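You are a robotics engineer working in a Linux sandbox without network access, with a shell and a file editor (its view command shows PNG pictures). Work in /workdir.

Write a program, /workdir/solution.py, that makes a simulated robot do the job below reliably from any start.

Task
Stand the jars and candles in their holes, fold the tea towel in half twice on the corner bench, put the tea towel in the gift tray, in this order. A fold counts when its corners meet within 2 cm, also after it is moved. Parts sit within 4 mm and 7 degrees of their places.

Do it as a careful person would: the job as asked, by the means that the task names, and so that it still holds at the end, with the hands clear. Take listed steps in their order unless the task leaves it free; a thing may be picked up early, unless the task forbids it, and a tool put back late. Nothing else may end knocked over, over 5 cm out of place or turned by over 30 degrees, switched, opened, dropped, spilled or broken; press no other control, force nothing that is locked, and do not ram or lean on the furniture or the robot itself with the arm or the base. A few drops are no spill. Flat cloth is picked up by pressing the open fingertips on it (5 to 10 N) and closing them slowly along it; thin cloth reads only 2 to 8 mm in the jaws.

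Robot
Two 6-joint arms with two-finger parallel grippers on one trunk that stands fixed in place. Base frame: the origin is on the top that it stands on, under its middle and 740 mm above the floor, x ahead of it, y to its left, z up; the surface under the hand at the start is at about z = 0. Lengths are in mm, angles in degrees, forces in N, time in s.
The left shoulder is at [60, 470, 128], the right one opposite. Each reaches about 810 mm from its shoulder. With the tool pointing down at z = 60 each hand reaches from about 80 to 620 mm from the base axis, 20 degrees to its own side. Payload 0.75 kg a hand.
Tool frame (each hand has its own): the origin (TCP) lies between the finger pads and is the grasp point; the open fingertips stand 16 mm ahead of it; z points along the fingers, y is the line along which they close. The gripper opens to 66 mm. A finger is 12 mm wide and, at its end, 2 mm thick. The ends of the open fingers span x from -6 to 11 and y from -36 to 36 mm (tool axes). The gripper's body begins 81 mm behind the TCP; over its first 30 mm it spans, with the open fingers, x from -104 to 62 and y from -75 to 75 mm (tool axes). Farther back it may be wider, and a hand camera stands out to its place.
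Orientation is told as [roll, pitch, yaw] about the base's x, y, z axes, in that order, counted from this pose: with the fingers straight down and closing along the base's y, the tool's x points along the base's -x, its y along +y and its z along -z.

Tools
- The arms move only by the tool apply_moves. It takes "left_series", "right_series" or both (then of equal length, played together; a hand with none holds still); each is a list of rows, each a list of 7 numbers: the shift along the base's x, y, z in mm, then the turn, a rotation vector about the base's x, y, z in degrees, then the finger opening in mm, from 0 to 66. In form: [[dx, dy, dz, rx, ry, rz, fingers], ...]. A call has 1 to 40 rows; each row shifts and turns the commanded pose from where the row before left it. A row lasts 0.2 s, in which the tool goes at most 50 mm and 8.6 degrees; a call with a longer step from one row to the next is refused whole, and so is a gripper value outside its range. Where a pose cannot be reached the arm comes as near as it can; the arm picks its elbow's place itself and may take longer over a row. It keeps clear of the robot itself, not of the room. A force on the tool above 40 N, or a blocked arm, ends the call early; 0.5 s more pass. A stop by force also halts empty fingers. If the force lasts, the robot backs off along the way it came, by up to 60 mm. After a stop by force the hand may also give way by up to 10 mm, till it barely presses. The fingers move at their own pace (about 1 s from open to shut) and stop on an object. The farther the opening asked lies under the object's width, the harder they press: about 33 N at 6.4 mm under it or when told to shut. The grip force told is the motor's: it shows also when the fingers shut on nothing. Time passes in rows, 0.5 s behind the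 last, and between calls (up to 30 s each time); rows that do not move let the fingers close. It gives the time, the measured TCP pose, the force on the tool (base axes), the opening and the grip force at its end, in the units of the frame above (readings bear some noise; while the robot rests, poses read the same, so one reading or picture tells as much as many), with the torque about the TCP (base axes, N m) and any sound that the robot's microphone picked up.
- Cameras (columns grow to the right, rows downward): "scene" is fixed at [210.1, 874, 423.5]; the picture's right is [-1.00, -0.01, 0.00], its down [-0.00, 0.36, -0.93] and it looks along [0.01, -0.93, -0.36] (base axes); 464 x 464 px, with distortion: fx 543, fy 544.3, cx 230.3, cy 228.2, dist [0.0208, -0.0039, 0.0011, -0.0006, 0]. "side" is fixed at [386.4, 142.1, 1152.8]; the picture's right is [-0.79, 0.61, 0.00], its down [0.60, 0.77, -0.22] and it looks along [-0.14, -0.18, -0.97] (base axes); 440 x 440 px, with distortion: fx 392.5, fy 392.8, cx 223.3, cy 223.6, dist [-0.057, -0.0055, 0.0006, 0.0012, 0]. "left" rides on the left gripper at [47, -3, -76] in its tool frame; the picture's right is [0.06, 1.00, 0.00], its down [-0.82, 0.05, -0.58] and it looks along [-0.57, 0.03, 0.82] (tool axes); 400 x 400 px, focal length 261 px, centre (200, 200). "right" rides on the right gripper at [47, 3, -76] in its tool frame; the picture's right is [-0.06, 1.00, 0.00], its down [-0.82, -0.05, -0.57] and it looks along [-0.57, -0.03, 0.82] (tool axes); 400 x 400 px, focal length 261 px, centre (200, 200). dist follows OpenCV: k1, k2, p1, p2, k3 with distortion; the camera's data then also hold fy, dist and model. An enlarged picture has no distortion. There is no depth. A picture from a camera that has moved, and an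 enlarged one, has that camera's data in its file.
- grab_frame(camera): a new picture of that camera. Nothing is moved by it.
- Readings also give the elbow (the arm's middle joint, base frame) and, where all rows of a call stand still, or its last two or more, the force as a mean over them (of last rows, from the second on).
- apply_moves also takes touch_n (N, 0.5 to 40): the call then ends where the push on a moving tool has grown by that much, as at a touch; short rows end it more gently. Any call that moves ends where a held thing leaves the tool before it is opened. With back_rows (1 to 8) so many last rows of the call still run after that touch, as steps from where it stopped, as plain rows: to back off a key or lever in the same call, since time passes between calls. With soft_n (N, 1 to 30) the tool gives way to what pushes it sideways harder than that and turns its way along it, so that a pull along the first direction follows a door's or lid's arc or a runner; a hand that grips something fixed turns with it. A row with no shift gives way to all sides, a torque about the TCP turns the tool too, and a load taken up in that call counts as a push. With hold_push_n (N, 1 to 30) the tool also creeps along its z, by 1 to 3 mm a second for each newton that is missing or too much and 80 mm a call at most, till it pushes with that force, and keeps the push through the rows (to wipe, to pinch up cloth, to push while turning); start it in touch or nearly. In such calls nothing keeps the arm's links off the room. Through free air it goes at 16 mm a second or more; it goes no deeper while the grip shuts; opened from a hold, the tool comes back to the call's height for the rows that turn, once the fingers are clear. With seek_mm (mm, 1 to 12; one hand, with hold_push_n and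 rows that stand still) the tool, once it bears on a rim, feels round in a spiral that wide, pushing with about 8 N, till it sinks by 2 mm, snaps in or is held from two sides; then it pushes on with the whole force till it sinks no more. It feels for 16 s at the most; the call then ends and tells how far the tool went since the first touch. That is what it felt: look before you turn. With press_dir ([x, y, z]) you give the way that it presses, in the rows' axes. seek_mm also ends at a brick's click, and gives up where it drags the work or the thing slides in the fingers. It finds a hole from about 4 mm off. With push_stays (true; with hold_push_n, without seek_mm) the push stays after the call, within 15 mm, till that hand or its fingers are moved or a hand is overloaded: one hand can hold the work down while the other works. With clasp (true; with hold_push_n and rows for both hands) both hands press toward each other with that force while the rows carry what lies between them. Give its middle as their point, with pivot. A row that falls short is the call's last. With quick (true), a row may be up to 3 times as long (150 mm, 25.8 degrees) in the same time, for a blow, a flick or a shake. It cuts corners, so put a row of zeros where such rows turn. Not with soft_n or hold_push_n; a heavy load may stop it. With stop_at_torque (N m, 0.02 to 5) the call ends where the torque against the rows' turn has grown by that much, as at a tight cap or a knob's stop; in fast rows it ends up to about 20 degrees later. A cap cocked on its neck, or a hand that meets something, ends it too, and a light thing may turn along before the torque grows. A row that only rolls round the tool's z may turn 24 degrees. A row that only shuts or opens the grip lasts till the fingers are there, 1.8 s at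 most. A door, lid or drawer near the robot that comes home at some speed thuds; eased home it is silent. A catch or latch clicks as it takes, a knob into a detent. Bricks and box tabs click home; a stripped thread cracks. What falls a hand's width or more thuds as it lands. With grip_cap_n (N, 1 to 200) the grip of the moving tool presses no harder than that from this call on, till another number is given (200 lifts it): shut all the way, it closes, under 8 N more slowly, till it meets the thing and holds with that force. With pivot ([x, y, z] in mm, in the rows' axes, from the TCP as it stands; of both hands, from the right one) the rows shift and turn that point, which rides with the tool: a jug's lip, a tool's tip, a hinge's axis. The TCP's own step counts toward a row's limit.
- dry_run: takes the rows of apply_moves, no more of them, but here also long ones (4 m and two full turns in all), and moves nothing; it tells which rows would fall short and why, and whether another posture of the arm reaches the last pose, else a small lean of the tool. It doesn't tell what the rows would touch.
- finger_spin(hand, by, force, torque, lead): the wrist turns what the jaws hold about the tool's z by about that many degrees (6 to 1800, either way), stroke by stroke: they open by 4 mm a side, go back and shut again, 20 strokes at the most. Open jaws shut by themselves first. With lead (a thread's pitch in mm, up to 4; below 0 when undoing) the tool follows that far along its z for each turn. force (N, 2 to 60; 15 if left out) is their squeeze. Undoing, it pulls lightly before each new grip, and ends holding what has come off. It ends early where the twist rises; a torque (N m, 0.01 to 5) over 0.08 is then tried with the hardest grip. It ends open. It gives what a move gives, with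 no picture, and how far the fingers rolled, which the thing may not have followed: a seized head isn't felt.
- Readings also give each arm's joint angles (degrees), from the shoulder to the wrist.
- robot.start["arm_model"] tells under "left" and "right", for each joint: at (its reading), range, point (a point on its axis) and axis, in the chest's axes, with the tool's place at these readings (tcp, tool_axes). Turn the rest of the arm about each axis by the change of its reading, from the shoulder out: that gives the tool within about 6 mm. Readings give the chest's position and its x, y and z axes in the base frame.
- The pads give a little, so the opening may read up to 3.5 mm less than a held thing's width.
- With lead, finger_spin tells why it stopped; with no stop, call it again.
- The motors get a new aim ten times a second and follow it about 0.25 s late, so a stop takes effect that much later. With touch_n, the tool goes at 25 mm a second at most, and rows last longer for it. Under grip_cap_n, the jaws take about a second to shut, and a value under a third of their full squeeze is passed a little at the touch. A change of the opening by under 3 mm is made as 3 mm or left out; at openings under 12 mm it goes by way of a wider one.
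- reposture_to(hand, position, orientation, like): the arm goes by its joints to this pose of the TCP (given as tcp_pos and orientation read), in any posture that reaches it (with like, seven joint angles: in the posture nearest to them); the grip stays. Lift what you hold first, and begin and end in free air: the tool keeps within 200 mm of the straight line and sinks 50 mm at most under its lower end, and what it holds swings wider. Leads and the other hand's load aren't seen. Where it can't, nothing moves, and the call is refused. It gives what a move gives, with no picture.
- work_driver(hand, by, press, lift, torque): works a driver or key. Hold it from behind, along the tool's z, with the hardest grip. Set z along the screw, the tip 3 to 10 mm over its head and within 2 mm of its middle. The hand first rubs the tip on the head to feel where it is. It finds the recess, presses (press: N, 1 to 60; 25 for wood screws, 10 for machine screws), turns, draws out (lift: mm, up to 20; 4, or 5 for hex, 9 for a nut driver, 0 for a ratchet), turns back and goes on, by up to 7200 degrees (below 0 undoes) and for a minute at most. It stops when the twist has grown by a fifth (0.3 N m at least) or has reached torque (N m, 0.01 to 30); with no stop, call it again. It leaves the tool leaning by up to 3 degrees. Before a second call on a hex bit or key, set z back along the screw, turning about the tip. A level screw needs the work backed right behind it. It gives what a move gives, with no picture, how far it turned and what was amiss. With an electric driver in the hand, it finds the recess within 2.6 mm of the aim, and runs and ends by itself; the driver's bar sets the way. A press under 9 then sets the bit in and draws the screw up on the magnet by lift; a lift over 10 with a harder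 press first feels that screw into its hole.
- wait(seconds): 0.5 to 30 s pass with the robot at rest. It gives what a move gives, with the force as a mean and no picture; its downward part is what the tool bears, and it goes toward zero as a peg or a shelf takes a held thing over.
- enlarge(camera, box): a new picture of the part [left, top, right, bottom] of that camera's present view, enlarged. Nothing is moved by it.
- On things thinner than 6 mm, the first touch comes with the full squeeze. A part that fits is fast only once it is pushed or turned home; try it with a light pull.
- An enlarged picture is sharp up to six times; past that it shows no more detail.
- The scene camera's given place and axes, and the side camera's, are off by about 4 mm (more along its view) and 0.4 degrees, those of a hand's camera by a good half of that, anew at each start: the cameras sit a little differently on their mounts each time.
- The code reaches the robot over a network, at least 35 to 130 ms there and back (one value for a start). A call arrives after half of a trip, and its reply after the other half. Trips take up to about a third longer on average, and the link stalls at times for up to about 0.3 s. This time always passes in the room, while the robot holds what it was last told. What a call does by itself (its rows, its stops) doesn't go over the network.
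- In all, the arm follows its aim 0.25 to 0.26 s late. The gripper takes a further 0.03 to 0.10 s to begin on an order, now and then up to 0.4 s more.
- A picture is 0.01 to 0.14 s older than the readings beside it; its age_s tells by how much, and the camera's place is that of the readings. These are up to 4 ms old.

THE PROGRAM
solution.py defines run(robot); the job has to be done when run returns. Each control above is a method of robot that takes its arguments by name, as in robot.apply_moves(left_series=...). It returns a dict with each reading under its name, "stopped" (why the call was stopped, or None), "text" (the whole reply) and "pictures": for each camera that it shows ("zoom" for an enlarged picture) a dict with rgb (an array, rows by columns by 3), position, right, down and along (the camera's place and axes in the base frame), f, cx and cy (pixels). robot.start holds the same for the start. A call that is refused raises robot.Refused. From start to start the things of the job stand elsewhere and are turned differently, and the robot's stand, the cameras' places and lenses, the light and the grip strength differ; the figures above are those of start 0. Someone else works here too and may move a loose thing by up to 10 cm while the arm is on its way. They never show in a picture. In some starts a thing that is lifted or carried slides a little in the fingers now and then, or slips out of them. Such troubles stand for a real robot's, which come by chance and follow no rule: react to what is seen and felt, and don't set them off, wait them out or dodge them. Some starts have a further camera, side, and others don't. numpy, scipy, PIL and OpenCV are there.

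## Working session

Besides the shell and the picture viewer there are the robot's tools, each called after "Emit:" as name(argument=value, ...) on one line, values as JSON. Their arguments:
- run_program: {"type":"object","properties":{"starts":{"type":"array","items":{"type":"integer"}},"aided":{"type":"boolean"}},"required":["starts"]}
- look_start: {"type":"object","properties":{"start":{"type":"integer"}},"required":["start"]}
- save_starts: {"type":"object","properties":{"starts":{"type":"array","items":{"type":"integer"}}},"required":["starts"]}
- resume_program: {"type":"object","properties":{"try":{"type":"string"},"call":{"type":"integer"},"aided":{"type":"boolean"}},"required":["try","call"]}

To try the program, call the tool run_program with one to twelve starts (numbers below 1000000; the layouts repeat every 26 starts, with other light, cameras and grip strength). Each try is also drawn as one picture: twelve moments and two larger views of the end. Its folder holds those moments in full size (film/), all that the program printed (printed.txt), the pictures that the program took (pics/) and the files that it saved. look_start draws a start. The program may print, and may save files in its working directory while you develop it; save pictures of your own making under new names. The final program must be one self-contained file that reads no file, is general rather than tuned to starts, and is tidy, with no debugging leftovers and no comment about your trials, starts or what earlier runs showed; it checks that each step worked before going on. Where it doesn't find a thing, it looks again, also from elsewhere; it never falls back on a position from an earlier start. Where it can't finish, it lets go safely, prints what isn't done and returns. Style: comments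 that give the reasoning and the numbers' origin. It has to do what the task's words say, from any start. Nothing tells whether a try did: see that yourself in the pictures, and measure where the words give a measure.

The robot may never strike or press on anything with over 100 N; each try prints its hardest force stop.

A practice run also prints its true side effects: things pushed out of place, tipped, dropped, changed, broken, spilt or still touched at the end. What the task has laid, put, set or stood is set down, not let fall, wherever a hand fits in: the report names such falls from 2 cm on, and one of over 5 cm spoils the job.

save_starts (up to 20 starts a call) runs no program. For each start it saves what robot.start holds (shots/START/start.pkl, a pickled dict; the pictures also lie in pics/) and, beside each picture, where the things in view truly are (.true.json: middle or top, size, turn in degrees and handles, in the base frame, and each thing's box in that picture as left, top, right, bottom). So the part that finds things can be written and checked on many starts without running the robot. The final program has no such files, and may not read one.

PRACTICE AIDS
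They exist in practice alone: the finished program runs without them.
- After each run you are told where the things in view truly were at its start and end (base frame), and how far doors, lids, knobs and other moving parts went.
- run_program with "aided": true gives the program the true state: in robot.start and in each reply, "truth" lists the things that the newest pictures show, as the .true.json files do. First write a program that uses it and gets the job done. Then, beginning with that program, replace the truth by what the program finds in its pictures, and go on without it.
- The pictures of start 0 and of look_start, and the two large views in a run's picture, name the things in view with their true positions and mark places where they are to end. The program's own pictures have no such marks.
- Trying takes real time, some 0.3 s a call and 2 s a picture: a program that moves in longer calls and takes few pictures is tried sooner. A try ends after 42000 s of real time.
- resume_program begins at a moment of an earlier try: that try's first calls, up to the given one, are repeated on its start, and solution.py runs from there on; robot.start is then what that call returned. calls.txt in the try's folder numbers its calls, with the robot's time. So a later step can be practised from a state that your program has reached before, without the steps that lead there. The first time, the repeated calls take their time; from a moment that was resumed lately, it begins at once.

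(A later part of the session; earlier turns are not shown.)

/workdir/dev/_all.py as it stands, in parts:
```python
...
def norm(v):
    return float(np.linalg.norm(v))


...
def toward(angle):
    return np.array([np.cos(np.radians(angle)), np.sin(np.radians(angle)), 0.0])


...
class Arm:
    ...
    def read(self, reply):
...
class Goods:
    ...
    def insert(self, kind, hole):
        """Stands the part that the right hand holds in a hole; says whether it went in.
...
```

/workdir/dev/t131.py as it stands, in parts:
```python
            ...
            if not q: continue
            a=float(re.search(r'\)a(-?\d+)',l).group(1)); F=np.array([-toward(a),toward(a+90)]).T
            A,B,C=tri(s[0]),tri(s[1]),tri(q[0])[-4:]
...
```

```bash
cd /workdir && for s in 111 119 125 126; do echo == $s; grep -E "QUARTER|INBAY|take_quarter|fold_over" runs/165_start$s/notes.txt | cut -c1-220; done; cat dev/t133.py; sed -n 1,60p dev/spy.py 2>/dev/null | head -60; cat dev/build.py
```

```text
== 111
#372 t627 SLIP ['fold_again', 'fold_over', 'sweep'] 65.9 0.4
#406 t683 fold_over Half(333,56,0)a-84 n9 miss8 off-1.0 c196/194 3.5 -> None open 19.5 20.3
#408 t687 QUARTER [108] ('(394,64,0)', 0, 144, 206, 0.94) over1.5 unc17 (463,166,1) (456,165,3) (467,151,7) (447,170,3) gaps [7, 27, 16, 18, 16, 10]
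#418 t708 QUARTER [110] ('(397,65,0)', -5, 143, 206, 0.93) over3.0 unc10 (472,161,1) (466,162,3) (477,149,4) (463,165,3) gaps [6, 21, 10, 17, 13, 4]
#426 t735 QUARTER [111] ('(406,45,0)', -86, 143, 204, 0.95) over2.5 unc11 (510,-11,1) (509,-5,3) (497,-18,5) (510,-1,4) gaps [6, 21, 10, 17, 15, 4]
#451 t773 take_quarter Quarter 26 -> Scoop open 24.2 4.3
#458 t794 QUARTER [114] ('(360,-377,0)', 182, 145, 206, 0.92) over6.0 unc15 (295,-472,7) (304,-476,9) (290,-463,11) (311,-476,10) gaps [10, 24, 16, 19, 11, 7]
#468 t816 QUARTER [116] ('(353,-377,0)', 178, 146, 202, 0.92) over6.0 unc5 (283,-469,7) (289,-473,10) (277,-459,14) (288,-469,10) gaps [7, 15, 5, 18, 13, 4]
#468 t816 INBAY True
#803 t1586 fold_over Half(341,50,0)a-86 n9 miss12 off-4.0 c196/196 5 -> None open 20.3 20.3
#805 t1592 QUARTER [207] ('(411,61,0)', 4, 144, 201, 0.95) over2.5 unc2 (469,166,1) (471,168,4) (473,164,7) (471,165,8) gaps [4, 2, 7, 5, 7, 5]
#813 t1618 QUARTER [208] ('(404,44,0)', -88, 141, 200, 0.96) over2.5 unc1 (504,-13,1) (503,-16,3) (502,-18,6) (503,-15,7) gaps [3, 3, 6, 3, 7, 4]
#839 t1658 take_quarter Quarter 26 -> Scoop open 24.6 3.1
#846 t1679 QUARTER [211] ('(362,-372,0)', 180, 141, 213, 0.92) over7.0 unc11 (293,-459,9) (293,-462,11) (293,-463,15) (307,-474,10) gaps [3, 18, 20, 4, 7, 18]
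#856 t1700 QUARTER [213] ('(357,-373,0)', 178, 141, 207, 0.93) over5.5 unc4 (286,-457,8) (285,-461,10) (283,-461,14) (291,-470,13) gaps [4, 12, 14, 4, 7, 11]
#856 t1700 INBAY True
#860 t1705 QUARTER [215] ('(358,-373,0)', 177, 142, 208, 0.93) over6.0 unc4 (286,-457,8) (285,-461,10) (283,-461,14) (291,-470,13) gaps [4, 12, 14, 4, 7, 11]
#860 t1705 INBAY True
== 119
#421 t722 fold_over Half(366,11,0)a-88 n9 miss6 off1.0 c196/197 5 -> None open 20.4 20.1
#423 t727 QUARTER [118] ('(437,15,0)', 2, 142, 202, 0.96) over1.5 unc9 (512,114,1) (510,118,4) (513,117,6) (500,120,7) gaps [5, 13, 14, 3, 5, 10]
#431 t753 QUARTER [119] ('(440,6,0)', -79, 140, 203, 0.95) over1.0 unc9 (552,-42,1) (553,-41,4) (554,-44,6) (555,-32,7) gaps [3, 12, 12, 3, 5, 9]
#457 t792 take_quarter Quarter 26 -> Scoop open 23.7 3.3
#464 t813 QUARTER [122] ('(333,-441,0)', 161, 138, 209, 0.91) over4.0 unc10 (335,-497,7) (262,-504,11) (250,-504,11) (263,-519,16) gaps [73, 20, 75, 12, 85, 15]
#464 t813 INBAY True
#845 t1679 fold_over Half(366,8,0)a-87 n9 miss11 off-2.0 c200/197 5 -> None open 20.4 20.1
#847 t1685 QUARTER [236] ('(437,20,0)', 2, 140, 203, 0.96) over3.5 unc1 (509,118,1) (509,120,6) (506,124,7) (509,123,8) gaps [5, 3, 8, 5, 9, 3]
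#855 t1711 QUARTER [237] ('(443,5,0)', -77, 138, 208, 0.94) over1.5 unc1 (556,-36,1) (556,-40,5) (561,-37,7) (560,-38,9) gaps [5, 2, 9, 6, 7, 6]
#881 t1750 take_quarter Quarter 26 -> Scoop open 24.0 4.2
#888 t1771 QUARTER [240] ('(340,-438,0)', 153, 155, 215, 0.87) over0.0 unc46 (241,-483,7) (240,-483,14) (246,-504,13) (276,-520,16) gaps [7, 34, 51, 21, 22, 51]
#898 t1792 QUARTER [242] ('(339,-440,0)', 152, 150, 212, 0.88) over5.0 unc28 (240,-487,7) (239,-486,15) (241,-501,12) (261,-509,18) gaps [8, 22, 32, 15, 14, 31]
#908 t1814 QUARTER [244] ('(334,-438,0)', 150, 141, 210, 0.88) over13.0 unc10 (239,-484,7) (236,-485,15) (237,-497,15) (246,-497,19) gaps [8, 9, 19, 12, 15, 16]
#908 t1814 INBAY False
== 125
#386 t643 fold_over Half(361,35,0)a-88 n9 miss7 off-1.5 c196/194 5 -> None open 20.5 20.0
#388 t648 QUARTER [103] ('(428,45,0)', -3, 141, 202, 0.94) over2.0 unc3 (502,137,1) (502,139,7) (503,139,9) (496,140,9) gaps [6, 7, 10, 2, 8, 6]
#396 t676 QUARTER [104] ('(429,39,0)', -85, 138, 205, 0.95) over3.0 unc4 (525,-19,1) (526,-20,6) (529,-21,8) (528,-15,9) gaps [5, 6, 9, 3, 8, 6]
#421 t715 take_quarter Quarter 26 -> Scoop open 24.2 3.9
#428 t738 QUARTER [107] ('(426,-328,0)', 17, 141, 204, 0.93) over3.5 unc8 (392,-437,7) (392,-439,11) (388,-439,13) (402,-441,12) gaps [4, 14, 11, 4, 7, 10]
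#428 t738 INBAY True
== 126
#439 t725 SLIP ['fold_again', 'fold_over', 'carry'] 65.9 1.0
#473 t781 fold_over Half(375,15,0)a-87 n9 miss7 off-1.5 c197/194 3.5 -> None open 19.5 20.3
#475 t786 QUARTER [127] ('(443,23,0)', 2, 143, 206, 0.95) over7.5 unc8 (497,126,1) (496,123,5) (507,110,5) (499,115,5) gaps [5, 9, 11, 17, 19, 8]
#483 t812 QUARTER [128] ('(430,25,0)', -86, 141, 204, 0.97) over4.5 unc7 (532,-34,1) (530,-33,5) (520,-44,5) (524,-37,6) gaps [4, 8, 9, 14, 16, 7]
#508 t852 take_quarter Quarter 26 -> Scoop open 24.3 3.2
#515 t872 QUARTER [131] ('(339,-275,0)', 73, 143, 206, 0.92) over7.0 unc9 (410,-372,7) (412,-369,11) (401,-372,11) (408,-365,12) gaps [5, 9, 8, 11, 9, 5]
#515 t872 INBAY True
#667 t1210 fold_over Half(375,15,0)a-87 n9 miss8 off0.0 c197/194 5 -> None open 20.3 19.7
#669 t1215 QUARTER [168] ('(451,21,0)', 4, 146, 201, 0.95) over9.0 unc1 (492,120,1) (491,121,5) (514,108,3) (512,108,6) gaps [4, 3, 23, 26, 25, 24]
#677 t1242 QUARTER [169] ('(432,19,0)', -85, 144, 204, 0.94) over9.5 unc0 (523,-25,1) (524,-24,5) (517,-48,5) (511,-49,7) gaps [4, 6, 27, 25, 24, 28]
#702 t1281 take_quarter Quarter 26 -> Scoop open 23.7 3.4
#709 t1301 QUARTER [172] ('(342,-286,0)', 67, 151, 202, 0.93) over1.0 unc0 (406,-368,7) (408,-367,10) (395,-388,10) (397,-388,14) gaps [3, 4, 23, 24, 23, 24]
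#709 t1301 INBAY True
#720 t1321 QUARTER [175] ('(346,-219,0)', 65, 152, 201, 0.93) over1.5 unc2 (408,-303,7) (411,-302,10) (397,-322,10) (399,-322,14) gaps [4, 4, 22, 24, 22, 23]
#720 t1321 INBAY True
# plan views of the LOOKs after call N with open corners: RUN/start N
import sys,re,os; sys.path.insert(0,'/workdir/dev')
from off import *
plan=Plan((60,-260),(600,280),2.0); ims=[]
for arg in sys.argv[2:]:
    r,n0,n1=(arg.split(':')+['99999'])[:3]; r=r.replace('/','_start'); act=''
    for l in open(f'/workdir/runs/{r}/notes.txt'):
        m=re.search(r' (hang_by_edge|hang_out|widen|pull_apart|shake_out|open_ear|take_out|fold_across|fold_over|flatten) .*-> (.)',l)
        if m: k='l' if 'edge' in m.group(1) else m.group(1)[0]; act+=k.upper() if m.group(2)!='F' else k
        m=re.search(r'LOOK \[(.*?)\]',l)
        if not m: continue
        if int(n0)<=int(l.split()[0][1:])<=int(n1):
            ps=[kept(r,int(x)) for x in m.group(1).split(',')][-4:]; c=Cloth(ps); cs=open_corners(c)
            im=plan_rgb(ps[-1],plan); im2=plan_rgb(ps[-2],plan); im[im.sum(2)<150]=im2[im.sum(2)<150]
            px=lambda p:tuple(int(v) for v in plan.cell(p))
            for k in cs: cv2.line(im,px(k.at(0)),px(k.at(k.length)),(255,0,0) if k.side>0 else (0,200,0),2); cv2.circle(im,px(k.at(0)),4,(255,0,255),1)
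            try:
                for i,p in enumerate(towel_truth(ps[-1])): cv2.putText(im,str(i),px(p),0,.5,(0,0,0),2)
            except Exception: pass
            cv2.putText(im,f"{r.split('start')[1]} {l.split()[0]} {act}",(3,14),0,.45,(0,255,255),1); ims.append(im)
        act=''
cols=int(sys.argv[1]); ims+=[ims[0]*0]*(-len(ims)%cols); cv2.imwrite('/workdir/viz/a.png',np.vstack([np.hstack(ims[i:i+cols]) for i in range(0,len(ims),cols)]))
import sys,glob
# build.py [exp.py]: concatenates src parts (+ an experiment / the dev wrapper) into solution.py
parts=sorted(glob.glob('/workdir/src/*.py'))
txt=''.join(open(p).read() for p in parts)
for a in sys.argv[1:]:
    txt+="\n\nimport sys; sys.path.insert(0,'/workdir/dev')\nfrom devlib import *\n"+open(a).read()
if len(sys.argv)>1: txt+='''
_run=run
def run(robot):
    try: _run(robot)
    except Exception:
        import traceback; open('notes.txt','a').write('CRASH '+traceback.format_exc()[-900:]); print('crash')
'''
open('/workdir/solution.py','w').write(txt)
compile(txt,'solution.py','exec')
```

```bash
cd /workdir; cat dev/t130.py
```

```text
154: 3/8 (stow skews top layer in 89,91,95,96; 93 elbow turned over -> restore_elbow works, 156)
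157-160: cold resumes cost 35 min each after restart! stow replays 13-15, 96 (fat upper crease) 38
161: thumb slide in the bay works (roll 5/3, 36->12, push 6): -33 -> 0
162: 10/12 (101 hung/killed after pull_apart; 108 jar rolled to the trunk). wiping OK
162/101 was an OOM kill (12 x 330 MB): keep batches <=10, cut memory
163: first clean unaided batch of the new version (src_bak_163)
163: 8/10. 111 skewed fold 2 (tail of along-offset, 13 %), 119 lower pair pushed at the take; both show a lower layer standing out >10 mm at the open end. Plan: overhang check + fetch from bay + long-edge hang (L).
# corner offsets (along, out) from c0 in each QUARTER line
import sys,re,os; sys.path.insert(0,'/workdir/dev')
from off import *
for d in sorted(sum((glob.glob(f'/workdir/runs/{r}_start*') for r in sys.argv[1:]),[])):
    if not os.path.exists(d+'/notes.txt'): continue
    stage='';out=[]
    for l in open(d+'/notes.txt'):
        if ' fold_over ' in l: stage='F2'
        if 'take_quarter Q' in l: stage='BAY'
        if 'draw_top_over' in l: stage='dr'
        m=re.search(r'QUARTER \[(\d+)\].*\((-?\d+),(-?\d+),0\)\', (-?\d+)',l)
        if m and stage:
            C=np.array(re.findall(r'\((-?\d+),(-?\d+),(-?\d+)\)',l),float)[-4:]
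            if len(C)<4: continue
            mid=vec(float(m.group(2)),float(m.group(3)),0); a=float(m.group(4))
            u=toward(a+90); u=u*np.sign((C.mean(0)-mid)@u); v=toward(a); v=v*np.sign((C.mean(0)-mid)@v)
            D=(C[1:]-C[0])@np.array([u,v]).T
            g=max(norm(x-y) for x in C for y in C)
            out.append(f"{stage}[{m.group(1)}] "+' '.join('%3d,%3d'%tuple(x) for x in D.round())+' g%2d'%g); stage=''
    print(d.split('/')[-1].replace('_start','/').ljust(8),' | '.join(out))
```

```bash
cd /workdir && cat dev/off.py; sed -n 1,80p dev/devlib.py; sed -n '/^#637/,/^#669/p' runs/165_start126/notes.txt | cut -c1-250
```

```text
import sys,pickle,glob,json; sys.path.insert(0,'/workdir/dev')
import numpy as np
_src=''.join(open(p).read() for p in sorted(glob.glob('/workdir/src/*.py')))
exec(compile(_src,'/workdir/dev/_all.py','exec')); open('/workdir/dev/_all.py','w').write(_src)
np.set_printoptions(precision=2,suppress=True,linewidth=200)
def ori2R(o): return Rotation.from_euler('xyz',o,degrees=True).as_matrix()@FINGERS_DOWN
def rawpic(h,p,last,rgb=None,tint=None):
    ax=Rotation.from_matrix(np.array([p['right'],p['down'],p['along']]).T).as_matrix()
    return Picture(h,p['rgb'] if rgb is None else rgb,Lens(vec(p['position']),ax,p['f'],vec(p['cx'],p['cy'])),(vec(last[h+'_tcp_pos']),ori2R(last[h+'_orientation'])),last[h+'_opening'],tint)
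def shot(s): return pickle.load(open(f'/workdir/shots/{s}/start.pkl','rb'))
def truth(s): return json.load(open(f'/workdir/shots/{s}/pics/000_scene.true.json'))['things']
class FakeRobot:
    def __init__(s,start): s.start=start
def mkeyes(st):
    b=Body(FakeRobot(shot(st%26) if isinstance(st,int) else st)); return b,Eyes(b)
def kept(run,n):
    d=pickle.load(open(f'/workdir/runs/{run}/k{n:03d}.pkl','rb')); rgb=cv2.imread(f'/workdir/runs/{run}/p{n:03d}.png')[:,:,::-1]
    p=Picture(d['hand'],rgb,Lens(*d['lens']),d['tool'],d['opening'],d['tint']); p.truth=d['truth']; return p
def towel_truth(p): return np.array([t for t in p.truth if t['name']=='tea towel'][0]['own_corners'])
def plan_rgb(p,plan,z=2): return np.clip(plan.draw(p.lens,p.rgb,z),0,255).astype(np.uint8)[:,:,::-1].copy()
def moves(run):
    f=open(f'/workdir/runs/{run}/moves.pkl','rb'); o=[]
    while True:
        try: o.append(pickle.load(f))
        except EOFError: return o
def jac(h,q):
    fr,el,wr,tcp=links(h,q); s=-SIDE[h]
    ax=[s*fr[0][:,2],fr[1][:,1],fr[2][:,1],s*fr[3][:,2],fr[4][:,1],s*fr[5][:,2]]; pv=[SHOULDER[h]]*2+[el]+[wr]*3
    return np.array([vec(np.cross(a,tcp-p)/1000,a) for a,p in zip(ax,pv)]).T
# development wrapper: logs calls, truth and pictures
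import pickle, json, cv2, numpy as np, time, os
np.set_printoptions(precision=1,suppress=True,linewidth=200)
class Spy:
    def __init__(s,robot,savepics=False):
        s._r=robot; s.start=robot.start; s.Refused=robot.Refused; s.truth=robot.start.get('truth'); s.n=0; s.np=0
        s.f=open('log.txt','w',buffering=1); s.clock=robot.start.get('clock',0); s.last=robot.start; s.savepics=savepics; s.tag=''
    def log(s,*a): print(*a,file=s.f)
    def __getattr__(s,name):
        fn=getattr(s._r,name)
        def call(**kw):
            s.n+=1
            try: r=fn(**kw)
            except s.Refused as e:
                s.log(f'#{s.n} {name} REFUSED {e}'); raise
            s.truth=r.get('truth',s.truth)
            if 'clock' in r:
                s.clock=r['clock']; s.last=r
                with open('moves.pkl','ab') as f: pickle.dump((name,kw,{k:v for k,v in r.items() if k not in('pictures','text','truth')}),f)
                o={k:(len(v) if k.endswith('series') else v) for k,v in kw.items()}
                hs=[h for h in('left','right') if h+'_series' in kw] or ['left','right']
                s.log(f'#{s.n} t={s.clock} {name[:5]}',' '.join(f'{k[:6]}={v}' for k,v in o.items()),' | '.join(f"{h[0]} {r[h+'_tcp_pos']} {r[h+'_orientation']} F{r[h+'_wrist_force']} o{r[h+'_opening']} g{r[h+'_grasp_force']}" for h in hs))
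                extra=[l for l in r['text'].split('\n') if not l.startswith(('clock','left_','right_','chest','left joints','right joints'))]
                if extra: s.log('   TEXT',extra)
            if r.get('pictures'):
                s.np+=1; p=list(r['pictures'].values())[0]
                s.log(f'#{s.n} pic {s.np} {kw} {s.tag}')
                pickle.dump(dict(pic={k:v for k,v in p.items() if k!='rgb'},kw=kw,tag=s.tag,call=s.n,last={k:v for k,v in s.last.items() if k not in('pictures','text','truth','arm_model')},truth=s.truth),open(f'p{s.np:03d}.pkl','wb'))
                cv2.imwrite(f'p{s.np:03d}.png',p['rgb'][:,:,::-1])
            return r
        return call
    def thing(s,name): return [t for t in s.truth if t['name']==name]
    def corners(s): return np.array(s.thing('tea towel')[0]['own_corners'])
    def towel(s,msg=''):
        t=s.thing('tea towel')[0]; m=f"   towel {msg} {[[int(v) for v in c] for c in t['own_corners']]} open {t['lies_open']} top {t['top_z']} "+str({k:v for k,v in t.items() if k not in('name','own_corners','lies_open','top_z','corners','box','centre')} or '')
        s.log(m); print(m); return t
    def zoomat(s,cam,p,half):
        c=s.start['pictures'].get(cam) if cam in('scene','side') else None
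        if c is None:
            c=s.grab_frame(camera=cam)['pictures'][cam]
            if cam in ('scene','side'): s.start['pictures'][cam]=c
        q=np.array([c['right'],c['down'],c['along']])@(np.array(p)-c['position']); u=c['f']*q[:2]/q[2]+[c['cx'],c['cy']]; r=c['f']*half/q[2]
        W=c['rgb'].shape[0]; r=min(r,W/2-1); u=np.clip(u,r,W-r)
        return s.enlarge(camera=cam,box=[int(v) for v in(u[0]-r,u[1]-r,u[0]+r,u[1]+r)])
#637 t1160 HALF [163] Half(375,15,0)a-87 n9 miss8 off0.0 c197/194 (498,118,1) (500,119,8) (235,98,2) (233,96,1) gaps [7, 3, 265, 265, 263, 268]
#640 t1164 sight [165] -> {l:(-1,3,0), r:(-1,-2,0)} open (498,118,1) (500,119,8) (235,98,2) (233,96,1) gaps [7, 3, 265, 265, 263, 268]
#663 t1200 sight [167] -> {l:(-10,-1,0), r:(-9,-6,0)} open (494,116,1) (493,116,7) (360,83,139) (360,91,136) gaps [6, 8, 191, 190, 195, 186]
#667 t1210 fold_over Half(375,15,0)a-87 n9 miss8 off0.0 c197/194 5 -> None open 20.3 19.7
#669 t1215 QUARTER [168] ('(451,21,0)', 4, 146, 201, 0.95) over9.0 unc1 (492,120,1) (491,121,5) (514,108,3) (512,108,6) gaps [4, 3, 23, 26, 25, 24]
```

```bash
cd /workdir && cat > dev/t140.py <<'EOF'
# decomposition of the fold-2 error
import sys,re,os; sys.path.insert(0,'/workdir/dev')
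from off import *
cor=lambda l:np.array(re.findall(r'\((-?\d+),(-?\d+),(-?\d+)\)',l),float)[-4:]
print('run/start  | seenL seenR (along,across) | far corner true move till 90, after 90 | held corner at 90 (along, z) | result top-bottom (along,across)')
for d in sorted(sum((glob.glob(f'/workdir/runs/{r}_start*') for r in sys.argv[1:]),[])):
    if not os.path.exists(d+'/notes.txt'): continue
    L=open(d+'/notes.txt').read().split('\n')
    for i,l in enumerate(L):
        if ' fold_over ' in l and ' QUARTER' in L[i+1]:
            ss=[x for x in L[:i] if ' sight ' in x][-2:]
            C0,C1,C2=cor(ss[0]),cor(ss[1]),cor(L[i+1])
            a=float(re.search(r'\)a(-?\d+)',l).group(1))+90; B=np.array([toward(a+90),toward(a)]).T
            sh=[np.array(re.findall(r'[lr]:\((-?\d+),(-?\d+),(-?\d+)\)',x),float) for x in ss]
            if any(len(x)<2 for x in sh): continue
            f=lambda v:'%4d,%4d'%tuple((v@B).round())
            far=lambda C:C[:2].mean(0); near=lambda C:C[2:].mean(0)
            print(d.split('/')[-1].replace('_start','/').ljust(8),re.search(r'\[(\d+)\]',ss[1]).group(1).rjust(3),'a%3d'%a,'|',f(sh[1][0]-sh[0][0]),' ',f(sh[1][1]-sh[0][1]),'|',f(far(C1)-far(C0)),' ',f(far(C2)-far(C1)),'| skew0',f(near(C0)-far(C0)),'held',f(near(C1)-near(C0)),'z%4d'%near(C1)[2],'then',f(near(C2)-near(C1)),'|',f(near(C2)-far(C2)),' g%d'%max(norm(x-y) for x in C2 for y in C2))
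EOF
python3 dev/t140.py 146 148 154 162 165
```

```text
run/start  | seenL seenR (along,across) | far corner true move till 90, after 90 | held corner at 90 (along, z) | result top-bottom (along,across)
146/52   106 a  6 |    1,   3      1,  -6 |    0,   4      1,  -2 | skew0  -12,-265 held   -1, 127 z 128 then   11, 134 |   -3,  -6  g10
146/61   132 a -4 |   -1,  -2     -2,  -4 |   -1,  -3      3,  -8 | skew0   -8,-272 held   -3, 123 z 124 then   13, 133 |   -1,  -4  g13
146/62   115 a  5 |    4, -12      3,  -5 |    5, -13      2,  -2 | skew0   -9,-272 held  -16, 131 z 135 then   21, 131 |  -12,   5  g18
146/72   162 a -3 |   -3,  -8     -4,  -8 |   -6,  -3      4,  -7 | skew0  -14,-262 held   -5, 126 z 129 then   12, 127 |   -5,   0  g12
146/73   122 a -1 |   -7,   0     -4, -10 |   -7,   0      0,   1 | skew0   -8,-256 held   -5, 128 z 130 then    4, 128 |   -2,   0  g10
146/74   127 a  2 |    0,  -2     -3,  -5 |   -4,   5      0,   1 | skew0  -13,-254 held  -15, 123 z 131 then    9, 141 |  -16,   3  g18
146/75   134 a  1 |   -2,  -3     -9,  -9 |   -5,   2      0,   1 | skew0  -13,-259 held   -5, 123 z 130 then    5, 140 |   -9,   0  g14
146/77   136 a  4 |   -3,  -6     -3,  -8 |   -3,  -7      4,  -4 | skew0  -11,-270 held    0, 127 z 125 then   15, 131 |    2,  -1  g6
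148/79   118 a -3 |    0,   1      0,  -6 |   -2,   5      0,   2 | skew0  -13,-265 held    5, 129 z 123 then    8, 127 |    2, -15  g18
148/80   171 a  4 |    0,   3      1,  -7 |   -4,   5      3,  -4 | skew0  -25,-268 held   20, 128 z 127 then    6, 136 |    2,  -5  g8
148/82   117 a  7 |   -2,  -1     -2,  -3 |    0,  12      0,   3 | skew0  -15,-246 held    6, 119 z 127 then    7, 127 |   -2, -14  g26
148/83   122 a  3 |    1,   4     -1,  -7 |   -1,   6      2,  -4 | skew0  -15,-267 held    9, 127 z 128 then    5, 135 |   -1,  -7  g13
148/84   135 a -2 |    0,   4      1,  -4 |    0,   3      4,  -8 | skew0   -5,-267 held   -4, 126 z 129 then   10, 131 |   -3,  -6  g13
148/85   108 a  5 |   -3,   2     -4, -10 |   -5,   4     -1,  -3 | skew0   -9,-264 held   -4, 123 z 128 then    2, 141 |   -5,  -1  g8
148/86   106 a -3 |    2,  -2      0,  -2 |    3,  -3      3,  -3 | skew0   -8,-272 held   -4, 126 z 130 then   12, 136 |   -7,  -4  g11
154/89   128 a  5 |   -1,   2      1, -11 |   -3,   3      1,  -4 | skew0   -6,-270 held    0, 128 z 126 then    4, 132 |    0, -10  g24
154/90   118 a  5 |    2,  -2      4, -11 |    0,   0      1,  -1 | skew0   -5,-270 held   -4, 126 z 129 then   11, 137 |    1,  -5  g10
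154/91   124 a  5 |    5,  -1      5,  -8 |    5,  -2      2,  -1 | skew0   -9,-272 held   -2, 135 z 127 then   13, 131 |   -6,  -4  g9
154/92   128 a  2 |    4,  -3      4,  -7 |    3,  -3      1,  -6 | skew0   -5,-273 held   -3, 132 z 128 then   12, 127 |    0,  -4  g10
154/93   119 a -1 |    2,   0      1, -11 |    1,   1      1,  -7 | skew0   -8,-271 held    1, 130 z 131 then    7, 134 |   -2,  -1  g9
154/94   121 a  3 |    2,  -4      1, -11 |    2,  -3      0,   1 | skew0   -8,-272 held   -1, 132 z 129 then    5, 139 |   -6,   1  g8
154/95   118 a -4 |    2,  -8      8,  -6 |    4, -11      1,   2 | skew0   -8,-273 held   -9, 128 z 116 then   11, 140 |  -11,   5  g20
154/96   141 a  1 |    2,   1      3,  -7 |    1,   3      4, -11 | skew0   -5,-273 held   -1, 132 z 131 then    9, 128 |   -1,  -5  g12
162/100  110 a  4 |    0,  -8     -2,  -9 |   -2,  -5      1,   5 | skew0   -3,-270 held   -6, 130 z 132 then    4, 139 |   -4,  -1  g29
162/102  117 a  6 |    3,  -3      3,  -8 |    1,  -2     -1,   8 | skew0   -6,-269 held   -3, 128 z 129 then    7, 144 |   -3,  -3  g10
162/103  139 a  6 |    0,  -3      0, -14 |   -1,  -2      0,   1 | skew0   -6,-274 held   -2, 130 z 132 then    6, 143 |   -2,   0  g6
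162/104  110 a  2 |    4,  -7      4,  -7 |    4,  -8      2,  -2 | skew0   -5,-276 held  -12, 133 z 132 then   19, 131 |   -3,  -1  g7
162/105  111 a -1 |    0,   2      1,  -4 |   -1,   3      1,   2 | skew0   -5,-274 held    0, 134 z 125 then    7, 137 |    3,  -7  g11
162/107  154 a  5 |    4, -13      5,  -6 |    5, -14      0,   3 | skew0   -3,-276 held  -13, 130 z 131 then   12, 139 |   -9,   3  g11
162/109  121 a  6 |    0,   2      1,  -9 |   -1,   4      3,  -5 | skew0   -5,-277 held   -3, 134 z 132 then   10, 134 |    1,  -7  g15
162/97   138 a  2 |    5,  -7      5,  -6 |    6,  -9     -1,  11 | skew0   -9,-276 held   -1, 129 z 126 then   13, 146 |   -3,  -4  g7
162/97   193 a  2 |    3,  -5      0,  -8 |    3,  -6      0,  13 | skew0   -5,-274 held   -5, 130 z 128 then   12, 150 |   -1,  -1  g7
162/98   118 a -3 |    2,  -1      0, -10 |    1,  -2     -1,  20 | skew0   -9,-274 held    2, 127 z 125 then    5, 162 |   -3,  -3  g6
162/99   102 a  3 |   -1,  -2     -2,  -8 |   -1,  -1      0,   4 | skew0   -2,-271 held   -7, 131 z 129 then    6, 138 |   -2,  -6  g10
165/111  107 a  6 |   -1, -12     -2,  -8 |   -1,  -9     -5,  10 | skew0   -1,-273 held  -11, 129 z 130 then    1, 141 |   -5,  -3  g27
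165/111  206 a  4 |    2,  -6      3, -11 |    4,  -7      2,   9 | skew0   -2,-273 held   -7, 131 z 132 then   13, 146 |   -3,   2  g7
165/119  117 a  2 |   -1,   2      0,  -9 |   -3,   2      6,  -2 | skew0   -3,-275 held    0, 134 z 128 then    8, 137 |    3,  -4  g14
165/119  235 a  3 |    3,  -1      1,  -8 |    2,  -1      3,   4 | skew0   -6,-276 held    1, 132 z 130 then   14, 145 |    5,  -1  g9
165/125  102 a  2 |    3,  -1      3,  -9 |    1,   0     -1,  10 | skew0   -3,-272 held   -3, 135 z 127 then    7, 144 |    2,  -2  g10
165/126  126 a  3 |   -1,  -3     -2,  -4 |    0,  -2      5,  -2 | skew0   -8,-267 held  -11, 132 z 134 then   11, 137 |  -12,   6  g19
165/126  167 a  3 |   -4,  -9     -4,  -8 |   -2,  -6      5,  -2 | skew0   -8,-266 held  -17, 125 z 137 then   13, 154 |  -14,  21  g26
```

```bash
cd /workdir && grep -E "^#(45[0-9]|46[0-4]) " runs/165_start119/log.txt | cut -c1-230; echo; grep -E "^#(87[4-9]|88[0-8]) " runs/165_start119/log.txt | cut -c1-230; python3 dev/pics.py 165 4 380 119:119-122 119:237-240; cat dev/pics.py | head -20
```

```text
#450 t=782.4 apply right_=1 r [355.3, -0.3, 27.5] [-52.2, -16.6, 116.8] F[1.3, 0.8, 1.9] o30.0 g0.1
#451 t=783.7 apply right_=1 r [352.7, -1.7, 23.1] [-52.2, -16.5, 116.8] F[0.9, 0.8, 2.0] o20.1 g0.0
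#452 t=784.9 apply right_=1 r [351.0, -2.0, 20.1] [-51.9, -16.8, 116.6] F[0.7, -0.2, 1.8] o12.0 g0.0
#453 t=785.7 apply right_=1 r [347.9, -2.2, 16.1] [-52.1, -16.8, 116.5] F[1.6, 0.9, 2.4] o3.3 g30.2
#454 t=786.7 apply right_=2 r [347.7, -2.3, 15.8] [-52.1, -16.7, 116.5] F[0.8, 1.3, 2.6] o3.3 g30.2
#455 t=787.6 apply left_s=1 l [375.9, 48.7, 45.1] [-16.4, -34.9, -70.0] F[-0.1, -0.3, 2.1] o23.7 g0.0
#456 t=789.2 apply left_s=5 l [371.9, 72.7, 108.1] [-16.4, -35.4, -70.2] F[6.1, -5.2, -1.3] o23.7 g0.2
#457 t=792.4 apply left_s=13 l [305.8, 326.6, 282.5] [-1.7, -1.0, -1.1] F[4.6, -3.4, 2.3] o23.7 g0.0
#458 t=796.2 apply right_=16 r [390.5, 2.9, 286.3] [-22.5, -21.2, 104.1] F[-5.3, -7.2, -5.9] o3.0 g30.2
#459 t=801.8 apply right_=25 r [297.3, -530.0, 282.8] [-45.7, -19.7, -9.1] F[3.8, 2.0, 1.4] o3.0 g30.6
#460 t=806.5 apply right_=21 r [363.9, -359.9, 33.1] [-28.4, -21.3, -14.6] F[-3.3, -4.1, 2.1] o3.0 g30.2
#461 t=807.7 apply right_=1 r [363.9, -359.0, 32.5] [-28.0, -21.3, -14.8] F[-3.0, -1.7, -0.2] o24.0 g0.0
#462 t=809.9 apply right_=8 r [376.7, -328.3, 97.5] [-28.5, -21.5, -14.8] F[0.4, -0.5, -3.1] o24.0 g0.1
#463 t=813.1 apply right_=13 left_s=13 l [308.0, 326.7, 283.5] [-1.2, -0.9, -1.3] F[-3.2, 1.7, -2.0] o66.0 g0.1 | r [305.4, -431.9, 305.6] [-10.3, 15.8, 52.2] F[1.9, 0.1, -3.1] o66.0 g0.1
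#464 pic 122 {'camera': 'right', 'box': [87, 12, 313, 238]} 

#874 t=1739.8 apply right_=1 r [362.2, -6.3, 27.6] [-51.8, -16.5, 118.8] F[1.1, 0.9, 0.8] o30.0 g0.1
#875 t=1741.1 apply right_=1 r [357.5, -5.4, 23.8] [-51.9, -16.9, 118.7] F[1.1, 0.3, 2.2] o18.3 g0.1
#876 t=1742.3 apply right_=1 r [355.0, -6.5, 20.8] [-52.4, -16.4, 119.2] F[0.4, 1.7, 1.9] o12.0 g0.3
#877 t=1743.6 apply right_=1 r [351.9, -8.8, 15.1] [-51.9, -16.2, 118.5] F[0.5, 1.3, 2.9] o4.2 g6.6
#878 t=1744.6 apply right_=2 r [351.8, -8.9, 14.8] [-51.9, -16.1, 118.5] F[1.0, 0.4, 3.0] o4.5 g6.9
#879 t=1745.7 apply left_s=1 l [379.5, 44.4, 42.4] [-16.4, -34.6, -67.6] F[-2.3, 1.7, 0.7] o24.0 g0.1
#880 t=1747.3 apply left_s=5 l [372.0, 67.6, 106.7] [-16.4, -35.1, -67.7] F[4.4, -4.8, -0.6] o24.0 g0.2
#881 t=1750.5 apply left_s=13 l [306.6, 327.3, 281.8] [-1.6, -1.2, -1.4] F[4.3, -2.9, 2.4] o24.0 g0.0
#882 t=1754.3 apply right_=16 r [396.3, -0.8, 285.1] [-22.6, -21.4, 106.0] F[-3.2, -5.5, -4.6] o4.2 g6.7
#883 t=1759.9 apply right_=25 r [292.8, -543.4, 284.3] [-45.7, -19.7, -8.9] F[4.0, 1.0, 2.6] o4.2 g6.6
#884 t=1764.7 apply right_=21 r [361.7, -360.0, 32.7] [-28.7, -21.4, -14.3] F[-3.2, -2.9, 1.7] o4.5 g7.3
#885 t=1765.7 apply right_=1 r [362.7, -358.6, 32.1] [-28.3, -21.4, -14.3] F[-1.3, -1.0, 0.5] o24.3 g0.0
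#886 t=1767.8 apply right_=8 r [378.5, -330.5, 97.0] [-28.4, -21.3, -14.4] F[0.0, -0.5, -3.8] o24.3 g0.0
#887 t=1771.0 apply right_=13 left_s=13 l [306.8, 326.4, 283.2] [-1.6, -1.0, -1.2] F[-3.3, 2.2, -3.2] o65.7 g0.0 | r [304.8, -431.1, 305.5] [-10.4, 15.5, 52.1] F[0.4, 0.6, -3.6] o66.0 g0.1
#888 pic 240 {'camera': 'right', 'box': [86, 10, 313, 237]} 
# pics.py RUN cols size [RUN/]start:n-m,k ...: raw pictures of a run
import sys,cv2,numpy as np,glob,os
run,cols,size=sys.argv[1],int(sys.argv[2]),int(sys.argv[3]); ims=[]
if os.path.exists('/workdir/viz/a.png'): os.remove('/workdir/viz/a.png')
for a in sys.argv[4:]:
    if '/' in a: run,a=a.split('/')
    r=run
    if ':' in a: s,a=a.split(':'); r=f'{run}_start{s}'
    r=glob.glob(f'/workdir/runs/{r}' if 'start' in r else f'/workdir/runs/{r}_*')[0]
    for rng in a.split(','):
      lo,hi=(rng.split('-')+[rng])[:2]
      for n in range(int(lo),int(hi)+1):
        if not os.path.exists(f'{r}/p{n:03d}.png'): continue
        im=cv2.resize(cv2.imread(f'{r}/p{n:03d}.png'),(size,size),interpolation=cv2.INTER_AREA); cv2.putText(im,f"{r.split('start')[-1]}:{n}",(4,14),0,.5,(0,255,255),2); ims.append(im)
ims+=[ims[0]*0]*(-len(ims)%cols); cv2.imwrite('/workdir/viz/a.png',np.vstack([np.hstack(ims[i:i+cols]) for i in range(0,len(ims),cols)]))
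```

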